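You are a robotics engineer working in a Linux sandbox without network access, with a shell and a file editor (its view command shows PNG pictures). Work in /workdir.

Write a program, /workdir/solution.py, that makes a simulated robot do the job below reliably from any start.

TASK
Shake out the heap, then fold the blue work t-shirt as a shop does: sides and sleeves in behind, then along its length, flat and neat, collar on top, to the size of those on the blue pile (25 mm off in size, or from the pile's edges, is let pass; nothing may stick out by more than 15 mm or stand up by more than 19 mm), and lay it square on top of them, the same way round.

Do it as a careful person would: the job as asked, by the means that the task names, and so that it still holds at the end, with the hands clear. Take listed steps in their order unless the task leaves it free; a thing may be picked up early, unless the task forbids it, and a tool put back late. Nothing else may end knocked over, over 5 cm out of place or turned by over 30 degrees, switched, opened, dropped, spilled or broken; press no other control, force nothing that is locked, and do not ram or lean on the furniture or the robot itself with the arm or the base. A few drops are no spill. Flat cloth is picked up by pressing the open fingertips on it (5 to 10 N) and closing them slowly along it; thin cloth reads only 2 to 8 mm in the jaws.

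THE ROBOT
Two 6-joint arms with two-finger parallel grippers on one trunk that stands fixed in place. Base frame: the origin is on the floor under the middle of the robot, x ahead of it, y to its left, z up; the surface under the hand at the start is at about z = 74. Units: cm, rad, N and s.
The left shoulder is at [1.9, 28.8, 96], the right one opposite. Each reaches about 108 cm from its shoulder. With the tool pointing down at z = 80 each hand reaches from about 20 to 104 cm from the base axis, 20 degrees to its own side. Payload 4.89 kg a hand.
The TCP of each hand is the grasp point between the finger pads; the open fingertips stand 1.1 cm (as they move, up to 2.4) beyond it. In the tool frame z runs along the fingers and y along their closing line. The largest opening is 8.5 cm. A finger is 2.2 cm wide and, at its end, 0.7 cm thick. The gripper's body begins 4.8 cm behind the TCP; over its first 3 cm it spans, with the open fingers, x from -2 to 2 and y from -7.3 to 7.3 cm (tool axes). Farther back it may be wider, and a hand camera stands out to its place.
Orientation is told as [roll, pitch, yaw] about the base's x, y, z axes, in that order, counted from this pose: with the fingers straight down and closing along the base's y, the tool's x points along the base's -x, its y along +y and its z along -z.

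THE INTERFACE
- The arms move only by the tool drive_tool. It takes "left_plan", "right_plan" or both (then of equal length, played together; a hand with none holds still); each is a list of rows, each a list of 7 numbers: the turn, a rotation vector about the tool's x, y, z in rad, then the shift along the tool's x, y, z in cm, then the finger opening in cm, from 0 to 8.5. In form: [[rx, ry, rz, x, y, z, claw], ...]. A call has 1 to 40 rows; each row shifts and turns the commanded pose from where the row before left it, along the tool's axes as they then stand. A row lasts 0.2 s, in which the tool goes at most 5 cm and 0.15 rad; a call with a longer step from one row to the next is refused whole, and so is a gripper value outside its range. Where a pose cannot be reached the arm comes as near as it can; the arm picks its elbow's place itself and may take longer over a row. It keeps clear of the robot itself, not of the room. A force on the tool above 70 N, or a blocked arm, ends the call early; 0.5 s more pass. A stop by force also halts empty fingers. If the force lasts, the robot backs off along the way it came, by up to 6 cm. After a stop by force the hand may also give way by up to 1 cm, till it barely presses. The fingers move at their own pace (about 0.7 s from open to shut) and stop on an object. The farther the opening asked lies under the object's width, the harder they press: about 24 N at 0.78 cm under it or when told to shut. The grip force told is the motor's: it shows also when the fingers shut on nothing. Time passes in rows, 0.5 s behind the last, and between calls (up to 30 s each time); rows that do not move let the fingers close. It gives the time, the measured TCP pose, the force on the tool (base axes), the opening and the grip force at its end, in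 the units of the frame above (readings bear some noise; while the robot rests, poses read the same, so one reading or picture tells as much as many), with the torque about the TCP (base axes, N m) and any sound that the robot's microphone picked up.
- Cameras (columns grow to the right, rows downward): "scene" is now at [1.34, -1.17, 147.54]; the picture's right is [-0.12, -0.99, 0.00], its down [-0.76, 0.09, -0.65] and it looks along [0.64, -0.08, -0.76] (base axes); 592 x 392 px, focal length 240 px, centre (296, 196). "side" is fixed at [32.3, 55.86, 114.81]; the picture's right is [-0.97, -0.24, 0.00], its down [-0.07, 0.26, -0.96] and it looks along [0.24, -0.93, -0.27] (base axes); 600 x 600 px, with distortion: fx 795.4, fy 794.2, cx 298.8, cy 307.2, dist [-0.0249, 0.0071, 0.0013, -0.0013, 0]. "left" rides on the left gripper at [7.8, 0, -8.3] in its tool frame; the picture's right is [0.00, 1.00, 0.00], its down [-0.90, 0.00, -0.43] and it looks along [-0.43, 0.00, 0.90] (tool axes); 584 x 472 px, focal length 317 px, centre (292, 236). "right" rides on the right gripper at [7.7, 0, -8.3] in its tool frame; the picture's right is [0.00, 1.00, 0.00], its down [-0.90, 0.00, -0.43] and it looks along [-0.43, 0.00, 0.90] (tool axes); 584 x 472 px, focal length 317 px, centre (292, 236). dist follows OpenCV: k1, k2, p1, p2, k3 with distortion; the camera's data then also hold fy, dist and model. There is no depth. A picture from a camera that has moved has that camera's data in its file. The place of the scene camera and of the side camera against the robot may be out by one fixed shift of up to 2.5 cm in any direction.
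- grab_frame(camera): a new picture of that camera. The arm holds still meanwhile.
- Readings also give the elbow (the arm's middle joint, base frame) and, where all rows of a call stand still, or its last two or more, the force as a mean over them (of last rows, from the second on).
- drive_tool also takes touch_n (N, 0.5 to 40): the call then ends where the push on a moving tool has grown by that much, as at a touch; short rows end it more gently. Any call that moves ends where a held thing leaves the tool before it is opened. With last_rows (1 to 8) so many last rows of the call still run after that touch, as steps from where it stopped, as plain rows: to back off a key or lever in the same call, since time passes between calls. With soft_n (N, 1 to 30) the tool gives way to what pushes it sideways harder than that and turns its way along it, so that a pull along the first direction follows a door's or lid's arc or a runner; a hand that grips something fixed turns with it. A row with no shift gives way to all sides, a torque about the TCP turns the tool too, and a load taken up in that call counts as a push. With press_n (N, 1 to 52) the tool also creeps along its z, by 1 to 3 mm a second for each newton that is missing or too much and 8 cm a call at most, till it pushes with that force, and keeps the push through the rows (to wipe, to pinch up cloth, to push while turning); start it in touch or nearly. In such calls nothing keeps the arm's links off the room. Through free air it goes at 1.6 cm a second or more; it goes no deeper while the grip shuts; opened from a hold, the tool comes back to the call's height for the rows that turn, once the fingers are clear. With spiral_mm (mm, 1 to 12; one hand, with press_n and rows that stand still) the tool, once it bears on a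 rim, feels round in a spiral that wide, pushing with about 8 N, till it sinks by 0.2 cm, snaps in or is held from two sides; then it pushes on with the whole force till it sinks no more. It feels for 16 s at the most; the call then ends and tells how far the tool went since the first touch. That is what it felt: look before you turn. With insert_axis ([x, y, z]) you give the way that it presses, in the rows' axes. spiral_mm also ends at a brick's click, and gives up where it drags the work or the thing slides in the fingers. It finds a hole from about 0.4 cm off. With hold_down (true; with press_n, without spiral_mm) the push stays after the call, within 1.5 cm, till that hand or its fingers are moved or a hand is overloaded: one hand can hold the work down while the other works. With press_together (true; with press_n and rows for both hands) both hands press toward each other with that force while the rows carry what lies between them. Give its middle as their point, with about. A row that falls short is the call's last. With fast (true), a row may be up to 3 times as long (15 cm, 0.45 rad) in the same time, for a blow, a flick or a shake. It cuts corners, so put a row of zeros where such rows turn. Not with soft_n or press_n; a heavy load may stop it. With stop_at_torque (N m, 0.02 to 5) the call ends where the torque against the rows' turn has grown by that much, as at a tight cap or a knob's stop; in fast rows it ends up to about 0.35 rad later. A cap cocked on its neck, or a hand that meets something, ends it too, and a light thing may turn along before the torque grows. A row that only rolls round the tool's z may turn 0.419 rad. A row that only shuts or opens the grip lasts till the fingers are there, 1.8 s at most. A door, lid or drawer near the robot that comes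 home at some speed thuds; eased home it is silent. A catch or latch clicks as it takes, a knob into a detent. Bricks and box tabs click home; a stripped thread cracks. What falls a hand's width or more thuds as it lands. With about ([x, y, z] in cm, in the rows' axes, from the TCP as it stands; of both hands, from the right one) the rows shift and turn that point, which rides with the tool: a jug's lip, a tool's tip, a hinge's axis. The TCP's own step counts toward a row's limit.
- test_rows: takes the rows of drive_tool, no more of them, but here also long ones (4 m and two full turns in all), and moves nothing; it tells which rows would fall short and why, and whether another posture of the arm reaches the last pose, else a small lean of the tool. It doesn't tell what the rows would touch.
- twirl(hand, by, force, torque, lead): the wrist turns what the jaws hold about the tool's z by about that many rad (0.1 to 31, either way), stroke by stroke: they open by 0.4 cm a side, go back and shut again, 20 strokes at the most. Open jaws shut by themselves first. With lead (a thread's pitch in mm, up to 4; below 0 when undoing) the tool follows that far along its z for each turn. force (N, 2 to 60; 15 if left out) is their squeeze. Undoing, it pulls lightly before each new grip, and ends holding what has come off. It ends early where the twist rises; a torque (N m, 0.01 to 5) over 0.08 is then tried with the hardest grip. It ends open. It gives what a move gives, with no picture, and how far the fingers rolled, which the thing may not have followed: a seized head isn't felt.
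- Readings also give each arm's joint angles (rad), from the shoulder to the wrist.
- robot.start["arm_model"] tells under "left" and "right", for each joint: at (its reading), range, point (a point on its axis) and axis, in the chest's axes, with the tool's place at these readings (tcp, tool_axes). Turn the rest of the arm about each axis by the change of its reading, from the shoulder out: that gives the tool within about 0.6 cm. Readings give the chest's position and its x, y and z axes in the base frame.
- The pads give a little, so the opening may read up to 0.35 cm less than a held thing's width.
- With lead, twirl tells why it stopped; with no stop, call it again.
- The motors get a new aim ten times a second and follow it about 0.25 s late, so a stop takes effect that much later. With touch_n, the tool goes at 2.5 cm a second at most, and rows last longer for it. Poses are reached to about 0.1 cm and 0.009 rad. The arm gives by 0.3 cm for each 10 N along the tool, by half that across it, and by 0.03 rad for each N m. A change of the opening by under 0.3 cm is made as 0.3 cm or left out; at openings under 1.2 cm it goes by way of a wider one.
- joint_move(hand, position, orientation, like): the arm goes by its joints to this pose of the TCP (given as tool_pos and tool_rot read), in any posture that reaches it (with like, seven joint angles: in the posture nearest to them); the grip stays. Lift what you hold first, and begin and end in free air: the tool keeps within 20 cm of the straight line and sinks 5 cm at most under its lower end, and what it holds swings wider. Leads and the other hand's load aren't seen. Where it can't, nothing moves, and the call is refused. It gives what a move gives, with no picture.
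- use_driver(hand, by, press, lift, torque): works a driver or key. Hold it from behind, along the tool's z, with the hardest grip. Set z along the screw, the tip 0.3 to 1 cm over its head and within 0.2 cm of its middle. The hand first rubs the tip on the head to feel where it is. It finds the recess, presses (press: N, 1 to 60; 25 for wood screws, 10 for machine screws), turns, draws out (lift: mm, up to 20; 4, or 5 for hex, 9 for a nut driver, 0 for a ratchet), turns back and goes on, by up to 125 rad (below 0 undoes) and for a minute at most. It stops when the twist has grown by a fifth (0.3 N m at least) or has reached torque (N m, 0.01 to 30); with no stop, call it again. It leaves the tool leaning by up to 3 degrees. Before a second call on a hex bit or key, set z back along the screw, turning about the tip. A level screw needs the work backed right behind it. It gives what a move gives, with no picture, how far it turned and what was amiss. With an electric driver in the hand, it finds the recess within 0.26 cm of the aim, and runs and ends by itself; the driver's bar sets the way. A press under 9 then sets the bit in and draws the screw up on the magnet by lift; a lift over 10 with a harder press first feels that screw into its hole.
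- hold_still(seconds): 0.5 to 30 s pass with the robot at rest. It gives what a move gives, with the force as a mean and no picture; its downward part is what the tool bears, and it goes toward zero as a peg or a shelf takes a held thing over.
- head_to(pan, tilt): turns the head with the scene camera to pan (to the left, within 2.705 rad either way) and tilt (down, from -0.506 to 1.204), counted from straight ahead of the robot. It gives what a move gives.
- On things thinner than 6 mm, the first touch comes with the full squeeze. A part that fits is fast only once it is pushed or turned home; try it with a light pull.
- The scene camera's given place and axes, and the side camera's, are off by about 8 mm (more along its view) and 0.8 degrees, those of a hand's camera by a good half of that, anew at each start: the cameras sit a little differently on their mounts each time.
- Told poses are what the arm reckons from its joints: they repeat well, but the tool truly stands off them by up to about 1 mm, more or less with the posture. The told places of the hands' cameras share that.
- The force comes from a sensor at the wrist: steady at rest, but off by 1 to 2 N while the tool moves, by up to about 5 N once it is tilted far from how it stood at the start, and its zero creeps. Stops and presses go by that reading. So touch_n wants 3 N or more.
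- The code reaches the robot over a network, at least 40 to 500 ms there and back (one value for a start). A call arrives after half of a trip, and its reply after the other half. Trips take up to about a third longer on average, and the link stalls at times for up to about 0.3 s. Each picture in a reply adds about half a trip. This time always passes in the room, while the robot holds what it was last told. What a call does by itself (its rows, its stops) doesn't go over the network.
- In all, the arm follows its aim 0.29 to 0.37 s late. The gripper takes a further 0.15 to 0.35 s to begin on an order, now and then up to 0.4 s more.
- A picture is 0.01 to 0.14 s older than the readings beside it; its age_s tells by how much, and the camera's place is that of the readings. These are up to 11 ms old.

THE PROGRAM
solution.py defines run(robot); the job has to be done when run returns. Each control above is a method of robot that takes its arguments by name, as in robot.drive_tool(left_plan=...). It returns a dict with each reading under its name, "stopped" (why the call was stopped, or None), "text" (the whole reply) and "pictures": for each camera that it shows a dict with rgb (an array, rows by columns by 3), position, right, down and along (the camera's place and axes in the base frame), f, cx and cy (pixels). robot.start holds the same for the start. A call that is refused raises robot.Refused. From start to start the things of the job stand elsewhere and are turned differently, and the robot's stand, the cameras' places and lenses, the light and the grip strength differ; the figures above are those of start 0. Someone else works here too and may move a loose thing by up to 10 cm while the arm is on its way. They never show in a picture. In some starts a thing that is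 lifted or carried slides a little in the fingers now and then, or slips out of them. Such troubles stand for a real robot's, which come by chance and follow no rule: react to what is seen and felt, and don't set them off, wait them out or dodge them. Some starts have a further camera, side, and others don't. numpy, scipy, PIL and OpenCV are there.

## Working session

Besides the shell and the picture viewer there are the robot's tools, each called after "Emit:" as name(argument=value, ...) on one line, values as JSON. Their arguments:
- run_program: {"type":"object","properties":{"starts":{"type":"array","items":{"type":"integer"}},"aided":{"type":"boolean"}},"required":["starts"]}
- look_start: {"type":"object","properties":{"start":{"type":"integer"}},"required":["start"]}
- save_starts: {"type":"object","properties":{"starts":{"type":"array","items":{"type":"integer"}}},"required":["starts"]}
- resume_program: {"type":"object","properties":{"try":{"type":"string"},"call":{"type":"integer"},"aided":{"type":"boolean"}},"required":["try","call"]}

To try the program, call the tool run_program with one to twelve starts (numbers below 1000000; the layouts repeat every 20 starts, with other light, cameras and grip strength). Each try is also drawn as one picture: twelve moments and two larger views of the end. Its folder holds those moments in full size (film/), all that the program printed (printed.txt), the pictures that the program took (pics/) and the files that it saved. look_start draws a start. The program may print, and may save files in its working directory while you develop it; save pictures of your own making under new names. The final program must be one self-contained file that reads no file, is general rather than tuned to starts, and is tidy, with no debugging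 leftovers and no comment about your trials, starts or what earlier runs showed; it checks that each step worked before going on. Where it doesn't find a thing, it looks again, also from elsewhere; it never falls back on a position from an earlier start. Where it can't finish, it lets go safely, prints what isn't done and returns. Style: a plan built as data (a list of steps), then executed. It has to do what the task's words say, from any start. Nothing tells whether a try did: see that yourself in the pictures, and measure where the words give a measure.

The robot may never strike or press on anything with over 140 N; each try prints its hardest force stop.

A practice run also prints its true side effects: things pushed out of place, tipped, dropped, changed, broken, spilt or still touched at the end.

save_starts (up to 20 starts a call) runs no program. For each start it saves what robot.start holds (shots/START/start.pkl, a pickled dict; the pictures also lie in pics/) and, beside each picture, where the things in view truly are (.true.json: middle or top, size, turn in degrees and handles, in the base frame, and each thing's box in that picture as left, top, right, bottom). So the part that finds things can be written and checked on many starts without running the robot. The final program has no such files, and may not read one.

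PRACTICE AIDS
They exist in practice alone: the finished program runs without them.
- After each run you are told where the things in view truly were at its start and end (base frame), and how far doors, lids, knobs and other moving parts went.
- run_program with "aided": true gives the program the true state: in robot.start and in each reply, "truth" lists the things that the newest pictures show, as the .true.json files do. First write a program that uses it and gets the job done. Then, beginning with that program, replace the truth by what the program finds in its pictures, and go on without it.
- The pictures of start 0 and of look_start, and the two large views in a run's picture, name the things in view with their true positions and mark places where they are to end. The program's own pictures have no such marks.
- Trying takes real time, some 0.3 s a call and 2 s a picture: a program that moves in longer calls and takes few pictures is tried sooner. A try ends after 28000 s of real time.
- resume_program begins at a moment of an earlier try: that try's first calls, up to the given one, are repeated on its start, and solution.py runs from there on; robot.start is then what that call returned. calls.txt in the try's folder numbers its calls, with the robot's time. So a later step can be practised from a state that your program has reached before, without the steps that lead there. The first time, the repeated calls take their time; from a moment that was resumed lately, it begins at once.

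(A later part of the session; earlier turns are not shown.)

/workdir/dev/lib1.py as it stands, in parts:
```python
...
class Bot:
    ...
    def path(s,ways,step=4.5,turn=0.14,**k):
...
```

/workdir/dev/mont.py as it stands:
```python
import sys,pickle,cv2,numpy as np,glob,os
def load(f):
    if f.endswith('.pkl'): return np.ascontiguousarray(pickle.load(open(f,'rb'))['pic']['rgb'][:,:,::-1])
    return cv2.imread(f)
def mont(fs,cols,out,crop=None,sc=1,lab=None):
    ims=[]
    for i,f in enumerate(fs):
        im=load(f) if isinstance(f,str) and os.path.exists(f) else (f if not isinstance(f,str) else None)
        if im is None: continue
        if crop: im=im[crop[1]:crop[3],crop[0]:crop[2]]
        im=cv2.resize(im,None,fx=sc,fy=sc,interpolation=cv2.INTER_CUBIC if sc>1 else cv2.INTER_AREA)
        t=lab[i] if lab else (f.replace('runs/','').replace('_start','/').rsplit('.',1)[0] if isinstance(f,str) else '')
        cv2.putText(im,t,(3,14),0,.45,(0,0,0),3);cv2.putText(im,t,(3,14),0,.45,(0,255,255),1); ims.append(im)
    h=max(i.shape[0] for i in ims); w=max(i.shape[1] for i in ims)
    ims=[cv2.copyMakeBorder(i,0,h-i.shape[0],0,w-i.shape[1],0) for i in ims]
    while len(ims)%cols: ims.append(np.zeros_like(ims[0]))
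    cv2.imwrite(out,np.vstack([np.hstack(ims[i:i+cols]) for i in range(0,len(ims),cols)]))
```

Emit:
run_program(starts=[0,1,3,9,2,4,5,13,6,7,11,15], aided=true)

```text
start 0: the program ran to its end; ended at 115 s after 43 calls; force stops 0; side effects: none; picture: runs/004_start0/film.png
truly, at the start (base frame, cm): blue work t-shirt middle [58.4, -4.5, 78.1], its own corners (two of the hem, then the upper outer ends) [[48.9, -5.8, 74.9], [59.2, -2.3, 74.1], [49.8, -15.2, 74.8], [50.8, 1.9, 74.1]], the middle of its top edge [69.0, -8.0, 74.4], 12% lying open; folded work t-shirt middle [55.9, 43.6, 76.9], turned -93.0 degrees; folded work t-shirt middle [56.4, 42.4, 74.9], turned -95.0 degrees
truly, at the end (base frame, cm): blue work t-shirt middle [68.0, -9.3, 74.4], its own corners (two of the hem, then the upper outer ends) [[98.7, -32.9, 74.5], [99.5, 13.5, 76.4], [48.9, 16.4, 76.6], [52.2, -34.6, 75.3]], the middle of its top edge [37.1, -9.0, 74.2], 90% lying open; folded work t-shirt middle [55.9, 43.6, 76.9], turned -93.0 degrees; folded work t-shirt middle [56.4, 42.4, 74.9], turned -95.0 degrees

start 1: the program ran to its end; ended at 101 s after 43 calls; force stops 0; side effects: none; picture: runs/004_start1/film.png
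truly, at the start (base frame, cm): blue work t-shirt middle [59.4, -6.6, 78.6], its own corners (two of the hem, then the upper outer ends) [[69.2, -10.9, 74.2], [66.0, -9.0, 74.1], [69.0, -2.7, 77.0], [69.0, -4.1, 74.4]], the middle of its top edge [53.6, -4.5, 81.9], 12% lying open; folded work t-shirt middle [59.3, 45.2, 76.9], turned -81.0 degrees; folded work t-shirt middle [59.8, 45.4, 74.9], turned -84.0 degrees
truly, at the end (base frame, cm): blue work t-shirt middle [84.8, -26.2, 75.5], its own corners (two of the hem, then the upper outer ends) [[99.3, -30.7, 76.1], [97.2, 11.2, 75.0], [81.2, -38.9, 76.6], [54.3, -34.3, 75.7]], the middle of its top edge [77.3, -35.8, 76.8], 32% lying open; folded work t-shirt middle [59.3, 45.2, 76.9], turned -81.0 degrees; folded work t-shirt middle [59.8, 45.4, 74.9], turned -84.0 degrees

start 3: the program ran to its end; ended at 101 s after 43 calls; force stops 1, the hardest at 70 N; side effects: none; picture: runs/004_start3/film.png
truly, at the start (base frame, cm): blue work t-shirt middle [59.6, -7.5, 78.1], its own corners (two of the hem, then the upper outer ends) [[69.1, -6.2, 74.9], [58.8, -9.7, 74.1], [68.2, 3.2, 74.8], [67.2, -14.0, 74.1]], the middle of its top edge [49.0, -4.0, 74.4], 12% lying open; folded work t-shirt middle [59.7, 42.6, 76.9], turned -108.0 degrees; folded work t-shirt middle [59.7, 42.7, 74.9], turned -111.0 degrees
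truly, at the end (base frame, cm): blue work t-shirt middle [67.6, -10.2, 74.4], its own corners (two of the hem, then the upper outer ends) [[98.4, -33.4, 77.0], [98.9, 10.1, 75.4], [48.9, 14.1, 76.3], [47.2, -34.7, 75.8]], the middle of its top edge [36.9, -8.5, 74.2], 92% lying open; folded work t-shirt middle [59.7, 42.6, 76.9], turned -108.0 degrees; folded work t-shirt middle [59.7, 42.7, 74.9], turned -111.0 degrees

start 9: the program ran to its end; ended at 100 s after 43 calls; force stops 0; side effects: ws shirt on the floor; picture: runs/004_start9/film.png
truly, at the start (base frame, cm): blue work t-shirt middle [58.6, -5.4, 78.6], its own corners (two of the hem, then the upper outer ends) [[48.8, -1.1, 74.2], [52.0, -3.0, 74.1], [49.0, -9.3, 77.0], [49.0, -8.0, 74.4]], the middle of its top edge [64.4, -7.5, 81.9], 12% lying open; folded work t-shirt middle [59.5, 42.0, 76.9], turned -79.0 degrees; folded work t-shirt middle [60.0, 42.0, 74.9], turned -82.0 degrees
truly, at the end (base frame, cm): blue work t-shirt middle [101.5, -61.4, 3.5], its own corners (two of the hem, then the upper outer ends) [[107.9, -64.3, 3.7], [112.8, -66.1, 2.4], [104.3, -51.6, 0.1], [91.2, -78.7, 1.3]], the middle of its top edge [108.0, -62.7, 8.2], 18% lying open; folded work t-shirt middle [59.5, 42.0, 76.9], turned -79.0 degrees; folded work t-shirt middle [60.0, 42.0, 74.9], turned -82.0 degrees

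start 2: the program ran to its end; ended at 133 s after 43 calls; force stops 0; side effects: ws shirt on the floor; picture: runs/004_start2/film.png
truly, at the start (base frame, cm): blue work t-shirt middle [58.4, -4.5, 78.1], its own corners (two of the hem, then the upper outer ends) [[48.9, -5.8, 74.9], [59.2, -2.3, 74.1], [49.8, -15.2, 74.8], [50.8, 1.9, 74.1]], the middle of its top edge [69.0, -8.0, 74.4], 12% lying open; folded work t-shirt middle [59.3, 40.5, 76.9], turned -91.0 degrees; folded work t-shirt middle [59.9, 39.5, 74.9], turned -94.0 degrees
truly, at the end (base frame, cm): blue work t-shirt middle [81.6, -60.4, 2.3], its own corners (two of the hem, then the upper outer ends) [[68.7, -50.0, 7.5], [48.4, -55.8, 0.3], [77.4, -54.2, 0.1], [113.7, -74.3, 1.5]], the middle of its top edge [97.2, -55.4, 2.5], 28% lying open; folded work t-shirt middle [59.3, 40.5, 76.9], turned -91.0 degrees; folded work t-shirt middle [59.9, 39.5, 74.9], turned -94.0 degrees

start 4: the program ran to its end; ended at 114 s after 43 calls; force stops 0; side effects: none; picture: runs/004_start4/film.png
truly, at the start (base frame, cm): blue work t-shirt middle [59.4, -6.6, 78.6], its own corners (two of the hem, then the upper outer ends) [[69.2, -10.9, 74.2], [66.0, -9.0, 74.1], [69.0, -2.7, 77.0], [69.0, -4.1, 74.4]], the middle of its top edge [53.6, -4.5, 81.9], 12% lying open
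truly, at the end (base frame, cm): blue work t-shirt middle [69.4, -9.5, 74.4], its own corners (two of the hem, then the upper outer ends) [[96.6, -34.2, 75.5], [96.6, 13.4, 75.7], [51.9, 24.2, 74.6], [48.2, -35.6, 75.5]], the middle of its top edge [39.0, -9.5, 74.2], 90% lying open; folded work t-shirt middle [60.1, 44.4, 76.9], turned -74.0 degrees; folded work t-shirt middle [60.5, 43.9, 74.9], turned -77.0 degrees

start 5: the program ran to its end; ended at 124 s after 43 calls; force stops 0; side effects: none; picture: runs/004_start5/film.png
truly, at the start (base frame, cm): blue work t-shirt middle [59.6, -7.5, 78.1], its own corners (two of the hem, then the upper outer ends) [[69.1, -6.2, 74.9], [58.8, -9.7, 74.1], [68.2, 3.2, 74.8], [67.2, -14.0, 74.1]], the middle of its top edge [49.0, -4.0, 74.4], 12% lying open; folded work t-shirt middle [55.9, 41.7, 76.9], turned -83.0 degrees; folded work t-shirt middle [56.4, 41.6, 74.9], turned -86.0 degrees
truly, at the end (base frame, cm): blue work t-shirt middle [66.5, -10.8, 74.4], its own corners (two of the hem, then the upper outer ends) [[97.6, -32.1, 75.1], [97.5, 12.3, 76.0], [47.7, 13.2, 76.4], [47.6, -35.0, 76.1]], the middle of its top edge [36.3, -11.4, 74.2], 88% lying open; folded work t-shirt middle [55.9, 41.7, 76.9], turned -83.0 degrees; folded work t-shirt middle [56.4, 41.6, 74.9], turned -86.0 degrees

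start 13: the program ran to its end; ended at 114 s after 43 calls; force stops 1, the hardest at 70 N; side effects: none; picture: runs/004_start13/film.png
truly, at the start (base frame, cm): blue work t-shirt middle [58.6, -5.4, 78.6], its own corners (two of the hem, then the upper outer ends) [[48.8, -1.1, 74.2], [52.0, -3.0, 74.1], [49.0, -9.3, 77.0], [49.0, -8.0, 74.4]], the middle of its top edge [64.4, -7.5, 81.9], 12% lying open; folded work t-shirt middle [58.1, 44.8, 76.9], turned -82.0 degrees
truly, at the end (base frame, cm): blue work t-shirt middle [65.8, -8.3, 74.5], its own corners (two of the hem, then the upper outer ends) [[98.8, -28.9, 75.5], [99.3, 9.4, 77.9], [47.6, 12.8, 74.1], [42.9, -29.6, 75.9]], the middle of its top edge [36.1, -5.2, 74.2], 81% lying open

start 6: the program ran to its end; ended at 118 s after 43 calls; force stops 0; side effects: none; picture: runs/004_start6/film.png
truly, at the start (base frame, cm): blue work t-shirt middle [59.4, -6.6, 78.6], its own corners (two of the hem, then the upper outer ends) [[69.2, -10.9, 74.2], [66.0, -9.0, 74.1], [69.0, -2.7, 77.0], [69.0, -4.0, 74.4]], the middle of its top edge [53.6, -4.5, 81.9], 12% lying open; folded work t-shirt middle [58.5, 43.1, 76.9], turned -95.0 degrees; folded work t-shirt middle [58.9, 41.7, 74.9], turned -98.0 degrees
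truly, at the end (base frame, cm): blue work t-shirt middle [67.1, -11.7, 74.3], its own corners (two of the hem, then the upper outer ends) [[98.2, -33.4, 74.7], [99.2, 13.4, 76.5], [46.6, 15.4, 75.8], [48.2, -38.4, 75.7]], the middle of its top edge [36.6, -13.6, 74.2], 91% lying open; folded work t-shirt middle [58.5, 43.1, 76.9], turned -95.0 degrees; folded work t-shirt middle [58.9, 41.7, 74.9], turned -98.0 degrees

start 7: the program ran to its end; ended at 134 s after 43 calls; force stops 1, the hardest at 70 N; side effects: none; picture: runs/004_start7/film.png
truly, at the start (base frame, cm): blue work t-shirt middle [58.4, -4.5, 78.1], its own corners (two of the hem, then the upper outer ends) [[48.9, -5.8, 74.9], [59.2, -2.3, 74.1], [49.8, -15.2, 74.8], [50.8, 1.9, 74.1]], the middle of its top edge [69.0, -8.0, 74.4], 12% lying open; folded work t-shirt middle [55.9, 40.7, 76.9], turned -85.0 degrees; folded work t-shirt middle [56.4, 40.4, 74.9], turned -88.0 degrees
truly, at the end (base frame, cm): blue work t-shirt middle [59.9, 14.8, 75.3], its own corners (two of the hem, then the upper outer ends) [[29.4, 5.5, 71.1], [31.4, 15.2, 72.5], [64.7, 25.5, 74.1], [68.8, 0.0, 74.1]], the middle of its top edge [68.7, 26.1, 80.0], 34% lying open; folded work t-shirt middle [55.9, 40.7, 76.9], turned -85.0 degrees; folded work t-shirt middle [56.4, 40.4, 74.9], turned -88.0 degrees

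start 11: the program ran to its end; ended at 124 s after 43 calls; force stops 0; side effects: none; picture: runs/004_start11/film.png
truly, at the start (base frame, cm): blue work t-shirt middle [59.6, -7.5, 78.1], its own corners (two of the hem, then the upper outer ends) [[69.1, -6.2, 74.9], [58.8, -9.7, 74.1], [68.2, 3.2, 74.8], [67.2, -14.0, 74.1]], the middle of its top edge [49.0, -4.0, 74.4], 12% lying open; folded work t-shirt middle [58.3, 42.4, 76.9], turned -95.0 degrees; folded work t-shirt middle [58.8, 41.1, 74.9], turned -98.0 degrees
truly, at the end (base frame, cm): blue work t-shirt middle [83.0, -11.6, 75.2], its own corners (two of the hem, then the upper outer ends) [[91.3, -16.4, 75.8], [104.7, 11.8, 75.7], [65.7, 4.5, 74.1], [98.7, -29.4, 75.9]], the middle of its top edge [70.4, -27.6, 74.2], 48% lying open; folded work t-shirt middle [63.8, 42.6, 76.9], turned -66.0 degrees; folded work t-shirt middle [64.4, 41.2, 74.9], turned -67.0 degrees

start 15: the program ran to its end; ended at 121 s after 43 calls; force stops 0; side effects: none; picture: runs/004_start15/film.png
truly, at the start (base frame, cm): blue work t-shirt middle [59.6, -7.5, 78.1], its own corners (two of the hem, then the upper outer ends) [[69.1, -6.2, 74.9], [58.8, -9.7, 74.1], [68.2, 3.2, 74.8], [67.2, -14.0, 74.1]], the middle of its top edge [49.0, -4.0, 74.4], 12% lying open; folded work t-shirt middle [58.0, 42.0, 76.9], turned -83.0 degrees; folded work t-shirt middle [58.5, 41.9, 74.9], turned -86.0 degrees
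truly, at the end (base frame, cm): blue work t-shirt middle [72.2, 14.0, 75.9], its own corners (two of the hem, then the upper outer ends) [[98.3, 14.6, 76.1], [82.6, 11.2, 74.5], [56.0, 5.5, 77.4], [47.2, 10.4, 76.0]], the middle of its top edge [48.1, 9.9, 74.5], 26% lying open; folded work t-shirt middle [58.0, 42.0, 76.9], turned -83.0 degrees; folded work t-shirt middle [58.5, 41.9, 74.9], turned -86.0 degrees
```

```bash
cd /workdir; cat > dev/show.py <<'E'
import sys,os; sys.path.insert(0,'/workdir/dev')
from mont import *
def proj(p,P):
    P=P-p['position']; d=np.maximum(P@p['along'],1e-3)
    return p['cx']+p['f']*(P@p['right'])/d, p['cy']+p['f']*(P@p['down'])/d
def top(f,s=3,x=(24,110),y=(-58,42),z=74.3,marks=True):
    if not os.path.exists(f): return np.zeros((int((x[1]-x[0])*s),int((y[1]-y[0])*s),3),'u1')
    d=pickle.load(open(f,'rb')); p=d['pic']
    X,Y=np.meshgrid(np.arange(x[1],x[0],-1/s),np.arange(y[1],y[0],-1/s),indexing='ij')
    u,v=proj(p,np.stack([X,Y,np.full_like(X,z)],-1))
    im=cv2.remap(np.ascontiguousarray(p['rgb'][:,:,::-1]),u.astype('f'),v.astype('f'),cv2.INTER_CUBIC)
    im=(255*(im/255.)**.8).astype('u1')
    for t in (d.get('truth') or []) if marks else []:
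        if t['name'].startswith('blue'):
            for c,col in zip(t['own_corners']+[t['neck']],[(0,0,255),(0,160,255),(0,255,0),(255,255,0),(255,0,255)]):
                cv2.circle(im,(int((y[1]-c[1])*s),int((x[1]-c[0])*s)),3,col,1)
    return im
def tops(run,starts,names,out,cols=None,**k):
    fs=[(s,n) for s in starts for n in names]
    mont([top(f'runs/{run}_start{s}/{n}.pkl',**k) for s,n in fs],cols or len(names),out,lab=[f'{s} {n}' for s,n in fs])
E
python3 -c "
import sys; sys.path.insert(0,'dev')
from show import *
tops('004',[0,1,3,9,2,4],['t0','t1','s0','s1','s2'],'tmp/a.png',s=3)
tops('004',[5,13,6,7,11,15],['t0','t1','s0','s1','s2'],'tmp/b.png',s=3)
"; grep -v TRUTH runs/004_start0/log.txt | grep -v grab | cut -c1-260; grep -h -E 'stopped|reach|sound|left the' runs/004_*/log.txt | grep -v 'as much as' | cut -c1-20,120-330 | head -30
```

```text
#1 head_ t=1.1 dt=1.1 rows=0 real=1 | l [54.6, 12.7, 103.8] w=8.52 F=[0.2, -0.1, -0.2] | r [61.3, -39.0, 108.1] w=8.52 F=[0.0, 0.1, -0.1] 
#2 drive t=5.1 dt=4.0 rows=11 real=55 | l [52.0, 44.0, 107.9] w=4.52 F=[0.2, -0.4, -0.3] | r [58.4, -4.5, 84.4] w=0.4 F=[0.4, 0.1, 0.6] 
#3 drive t=11.2 dt=6.1 rows=26 real=135 | l [52.0, 43.9, 108.1] w=4.52 F=[-0.3, -0.1, -0.2] | r [57.9, -44.0, 102.0] w=0.36 F=[0.6, -0.3, -0.3] 
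tip [ 58. -26.] [ 57.70568783 -28.30224868] [0.24584335 0.96930957]
#5 drive t=14.1 dt=2.9 rows=10 real=46 | l [58.1, -28.3, 76.4] w=6.56 F=[0.0, 0.3, 0.8] | r [58.0, -44.0, 102.0] w=0.36 F=[0.7, -0.7, -0.7] 
#6 drive t=17.8 dt=3.7 rows=6 real=81 | l [58.2, -28.4, 76.8] w=0.84 F=[-0.3, -0.1, 6.9] | r [58.0, -44.0, 102.1] w=0.36 F=[0.9, -0.8, -0.6] 
#8 drive t=25.3 dt=7.5 rows=29 real=184 | l [58.2, 38.0, 101.7] w=0.72 F=[-0.6, 0.2, -0.4] | r [52.0, -44.0, 108.0] w=4.48 F=[0.6, -0.8, -0.4] 
tip [58.75  2.25] [57.48833333  4.44666667] [ 0.42685379 -0.90432065]
#10 drive t=28.7 dt=3.4 rows=8 real=52 | l [58.2, 38.0, 101.6] w=0.72 F=[0.1, -0.5, -0.3] | r [57.5, 4.4, 76.2] w=6.6 F=[-0.3, 0.6, 6.9] 
#11 drive t=37.4 dt=8.7 rows=6 real=203 | l [58.2, 38.0, 101.6] w=0.72 F=[-0.2, -0.5, -0.4] | r [57.6, 4.4, 77.0] w=0.88 F=[-0.1, 0.1, 7.0] 
#13 drive t=40.5 dt=3.1 rows=6 real=73 | l [45.9, 20.5, 132.2] w=0.72 F=[-0.4, -0.5, -1.0] | r [46.4, -16.5, 131.7] w=0.8 F=[0.0, -0.1, -1.2] 
#14 drive t=45.3 dt=4.8 rows=10 real=111 | l [45.9, 29.9, 132.0] w=0.72 F=[-0.4, -3.3, -1.0] | r [46.4, -25.9, 131.7] w=0.84 F=[-0.2, 2.4, -0.6] stopped in row 10 (right hand): the force on the tool changed by as much as was asked; the commanded pose now lies 
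taut 54.312813045034744
#16 drive t=49.1 dt=3.8 rows=15 real=89 | l [27.2, 14.0, 132.1] w=0.72 F=[0.3, -1.6, -0.5] | r [27.1, -40.3, 132.0] w=0.84 F=[0.6, 1.8, -0.9] 
#18 drive t=55.2 dt=6.1 rows=22 real=117 | l [52.2, 44.0, 108.0] w=4.52 F=[0.0, -0.3, -0.5] | r [51.9, -44.1, 108.0] w=4.52 F=[0.4, -0.6, -1.0] 
#20 drive t=57.9 dt=2.7 rows=9 real=18 | l [87.7, 15.3, 76.8] w=4.52 F=[6.5, 17.7, 7.2] | r [78.6, 6.2, 76.5] w=4.48 F=[-6.2, -18.2, 3.6] 
#21 drive t=70.8 dt=12.9 rows=6 real=291 | l [87.5, 14.8, 77.0] w=0.36 F=[1.5, 6.7, 6.2] | r [78.6, 6.5, 76.7] w=0.36 F=[-1.9, -8.1, 7.4] 
#24 drive t=73.4 dt=2.6 rows=8 real=76 | l [45.5, 27.9, 143.6] w=0.24 F=[-0.5, -0.2, -0.3] | r [46.3, -25.1, 143.8] w=0.36 F=[0.2, -0.1, -1.0] 
#25 drive t=77.3 dt=3.9 rows=10 real=59 | l [45.4, 35.2, 143.7] w=0.32 F=[-0.5, -2.9, -0.7] | r [46.2, -32.4, 143.9] w=0.36 F=[0.1, 2.9, -0.8] stopped in row 9 (left hand): the force on the tool changed by as much as was asked; the commanded pose now lies on t
taut 66.17482101934219
#27 drive t=81.0 dt=3.7 rows=14 real=57 | l [27.0, 21.1, 144.1] w=0.28 F=[-0.6, -2.7, -0.4] | r [26.9, -45.0, 144.0] w=0.36 F=[0.6, 1.7, -1.2] 
#29 drive t=88.2 dt=7.2 rows=24 real=93 | l [52.0, 43.8, 107.8] w=4.48 F=[-0.4, 0.4, 0.0] | r [52.3, -44.2, 108.1] w=4.52 F=[0.6, -0.4, -0.4] 
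#31 drive t=91.4 dt=3.2 rows=7 real=19 | l [50.6, 4.6, 76.5] w=4.48 F=[-1.1, -0.1, 0.5] | r [53.4, -37.7, 76.5] w=4.52 F=[-0.2, -0.3, 0.9] 
#32 drive t=95.7 dt=4.3 rows=6 real=61 | l [50.7, 4.5, 76.6] w=0.36 F=[0.7, -1.4, 6.1] | r [53.5, -37.7, 76.7] w=0.36 F=[-0.4, 1.1, 7.0] 
#35 drive t=98.1 dt=2.4 rows=7 real=35 | l [46.1, 18.0, 151.7] w=0.36 F=[-0.2, -0.6, -1.6] | r [45.8, -14.5, 151.6] w=0.36 F=[-0.5, 0.2, -0.4] 
#36 drive t=101.8 dt=3.7 rows=10 real=38 | l [46.1, 24.8, 151.8] w=0.36 F=[-0.5, -3.4, -1.3] | r [45.8, -21.2, 151.7] w=0.36 F=[-0.1, 3.2, -0.8] stopped in row 8 (right hand): the force on the tool changed by as much as was asked; the commanded pose now lies o
taut 44.55151571881212
#38 drive t=105.5 dt=3.7 rows=14 real=33 | l [27.0, 12.3, 151.9] w=0.36 F=[-0.6, -2.2, -1.5] | r [27.0, -32.2, 151.9] w=0.36 F=[0.0, 2.1, -0.9] 
#40 drive t=113.2 dt=7.7 rows=25 real=54 | l [52.1, 43.9, 108.0] w=4.48 F=[-0.5, -0.4, 0.3] | r [52.1, -44.0, 108.0] w=4.48 F=[0.7, -0.5, -0.6] 
#42 drive t=114.9 dt=1.7 rows=4 real=2 | l [52.1, 44.0, 108.0] w=4.48 F=[0.0, 0.3, -0.2] | r [55.0, -12.1, 130.1] w=8.48 F=[-0.4, -1.0, -0.2] 
#20 drive t=58.9 dt=F=[-0.4, -0.1, 0.6]  right hand out of reach, approached as far as the arm can: row 5 (row 5: joint 3 at its end (1 is at the shoulder); short by 8.8 cm and 0.192 rad)
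#24 drive t=63.4 dt=-0.2, -0.3, 0.3]  right hand out of reach, approached as far as the arm can: row 1 (row 1: joint 3 at its end (1 is at the shoulder); short by 5.3 cm and 0.0 rad)
#27 drive t=70.2 dt=[-0.4, -1.1, -1.7] stopped in row 2 (right hand): the arm was blocked; the commanded pose is now the measured one
#29 drive t=71.2 dt=-1.2, -0.5, 1.0] stopped in row 1 (right hand): the arm was blocked (forearm on something outside); the commanded pose is now the measured one
#24 drive t=76.7 dt= F=[-0.6, 0.4, 0.3] stopped in row 4 (right hand): the held thing left the tool; the commanded pose is now the measured one stopped in row 4 (right hand): the held thing left the tool; the commanded pose is now 
#24 drive t=69.1 dt=F=[0.2, 0.6, -0.4] stopped in row 7 (right hand): the held thing left the tool; the commanded pose is now the measured one stopped in row 7 (right hand): the held thing left the tool; the commanded pose is now t
#40 drive t=111.5 dt2 F=[-0.3, 0.2, -0.3] stopped in row 18 (right hand): the force on the tool passed its limit at 70 N (the readings are from after the stop); the commanded pose is now the measured one
#25 drive t=76.2 dt=1 F=[-0.4, 0.4, -2.3] stopped in row 2 (left hand): the held thing left the tool; the commanded pose is now the measured one stopped in row 2 (left hand): the held thing left the tool; the commanded pose is now 
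#31 drive t=91.2 dt=51 F=[-1.2, 1.4, 2.0]  right hand out of reach, approached as far as the arm can: row 10 (row 10: the arm would meet the robot's body; short by 1.0 cm and 0.0 rad)
#24 drive t=81.2 dt=24 F=[0.0, -0.7, -1.7] stopped in row 7 (left hand): the held thing left the tool; the commanded pose is now the measured one stopped in row 7 (left hand): the held thing left the tool; the commanded pose is now
#31 drive t=104.2 dt52 F=[0.1, -1.8, 2.1]  left hand out of reach, approached as far as the arm can: row 8 (row 8: joint 3 at its end (1 is at the shoulder); short by 1.9 cm and 0.035 rad)
#32 drive t=105.4 dt2 F=[0.3, -0.9, 1.2]  left hand out of reach, approached as far as the arm can: row 1 (row 1: joint 3 at its end (1 is at the shoulder); short by 0.0 cm and 0.0 rad)
#25 drive t=61.6 dt=32 F=[-0.4, 1.2, 0.9] stopped in row 1 (left hand): the force on the tool passed its limit at 70 N (the readings are from after the stop); the commanded pose is now the measured one
#24 drive t=71.8 dt=0 F=[2.0, -0.5, -0.2] stopped in row 7 (right hand): the force on the tool passed its limit at 70 N (the readings are from after the stop); the commanded pose is now the measured one
#31 drive t=94.8 dt=[-0.1, -1.3, 0.3]  left hand out of reach, approached as far as the arm can: row 6 (row 6: the arm would meet the other arm; short by 3.1 cm and 0.14 rad) right hand out of reach, approached as far as the arm ca
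#24 drive t=60.8 dt=F=[-0.1, -0.3, -2.1] stopped in row 8 (left hand): the held thing left the tool; the commanded pose is now the measured one stopped in row 8 (left hand): the held thing left the tool; the commanded pose is now t
#31 drive t=78.6 dt= F=[-0.8, -1.2, 0.3] stopped in row 7 (right hand): the arm was blocked; the commanded pose is now the measured one
#35 drive t=82.8 dt=[0.1, -2.8, -2.5] stopped in row 2 (right hand): the arm was blocked; the commanded pose is now the measured one
#36 drive t=84.9 dt==[-0.6, -1.3, 0.6] stopped in row 2 (right hand): the arm was blocked (forearm on something outside); the commanded pose is now the measured one
```

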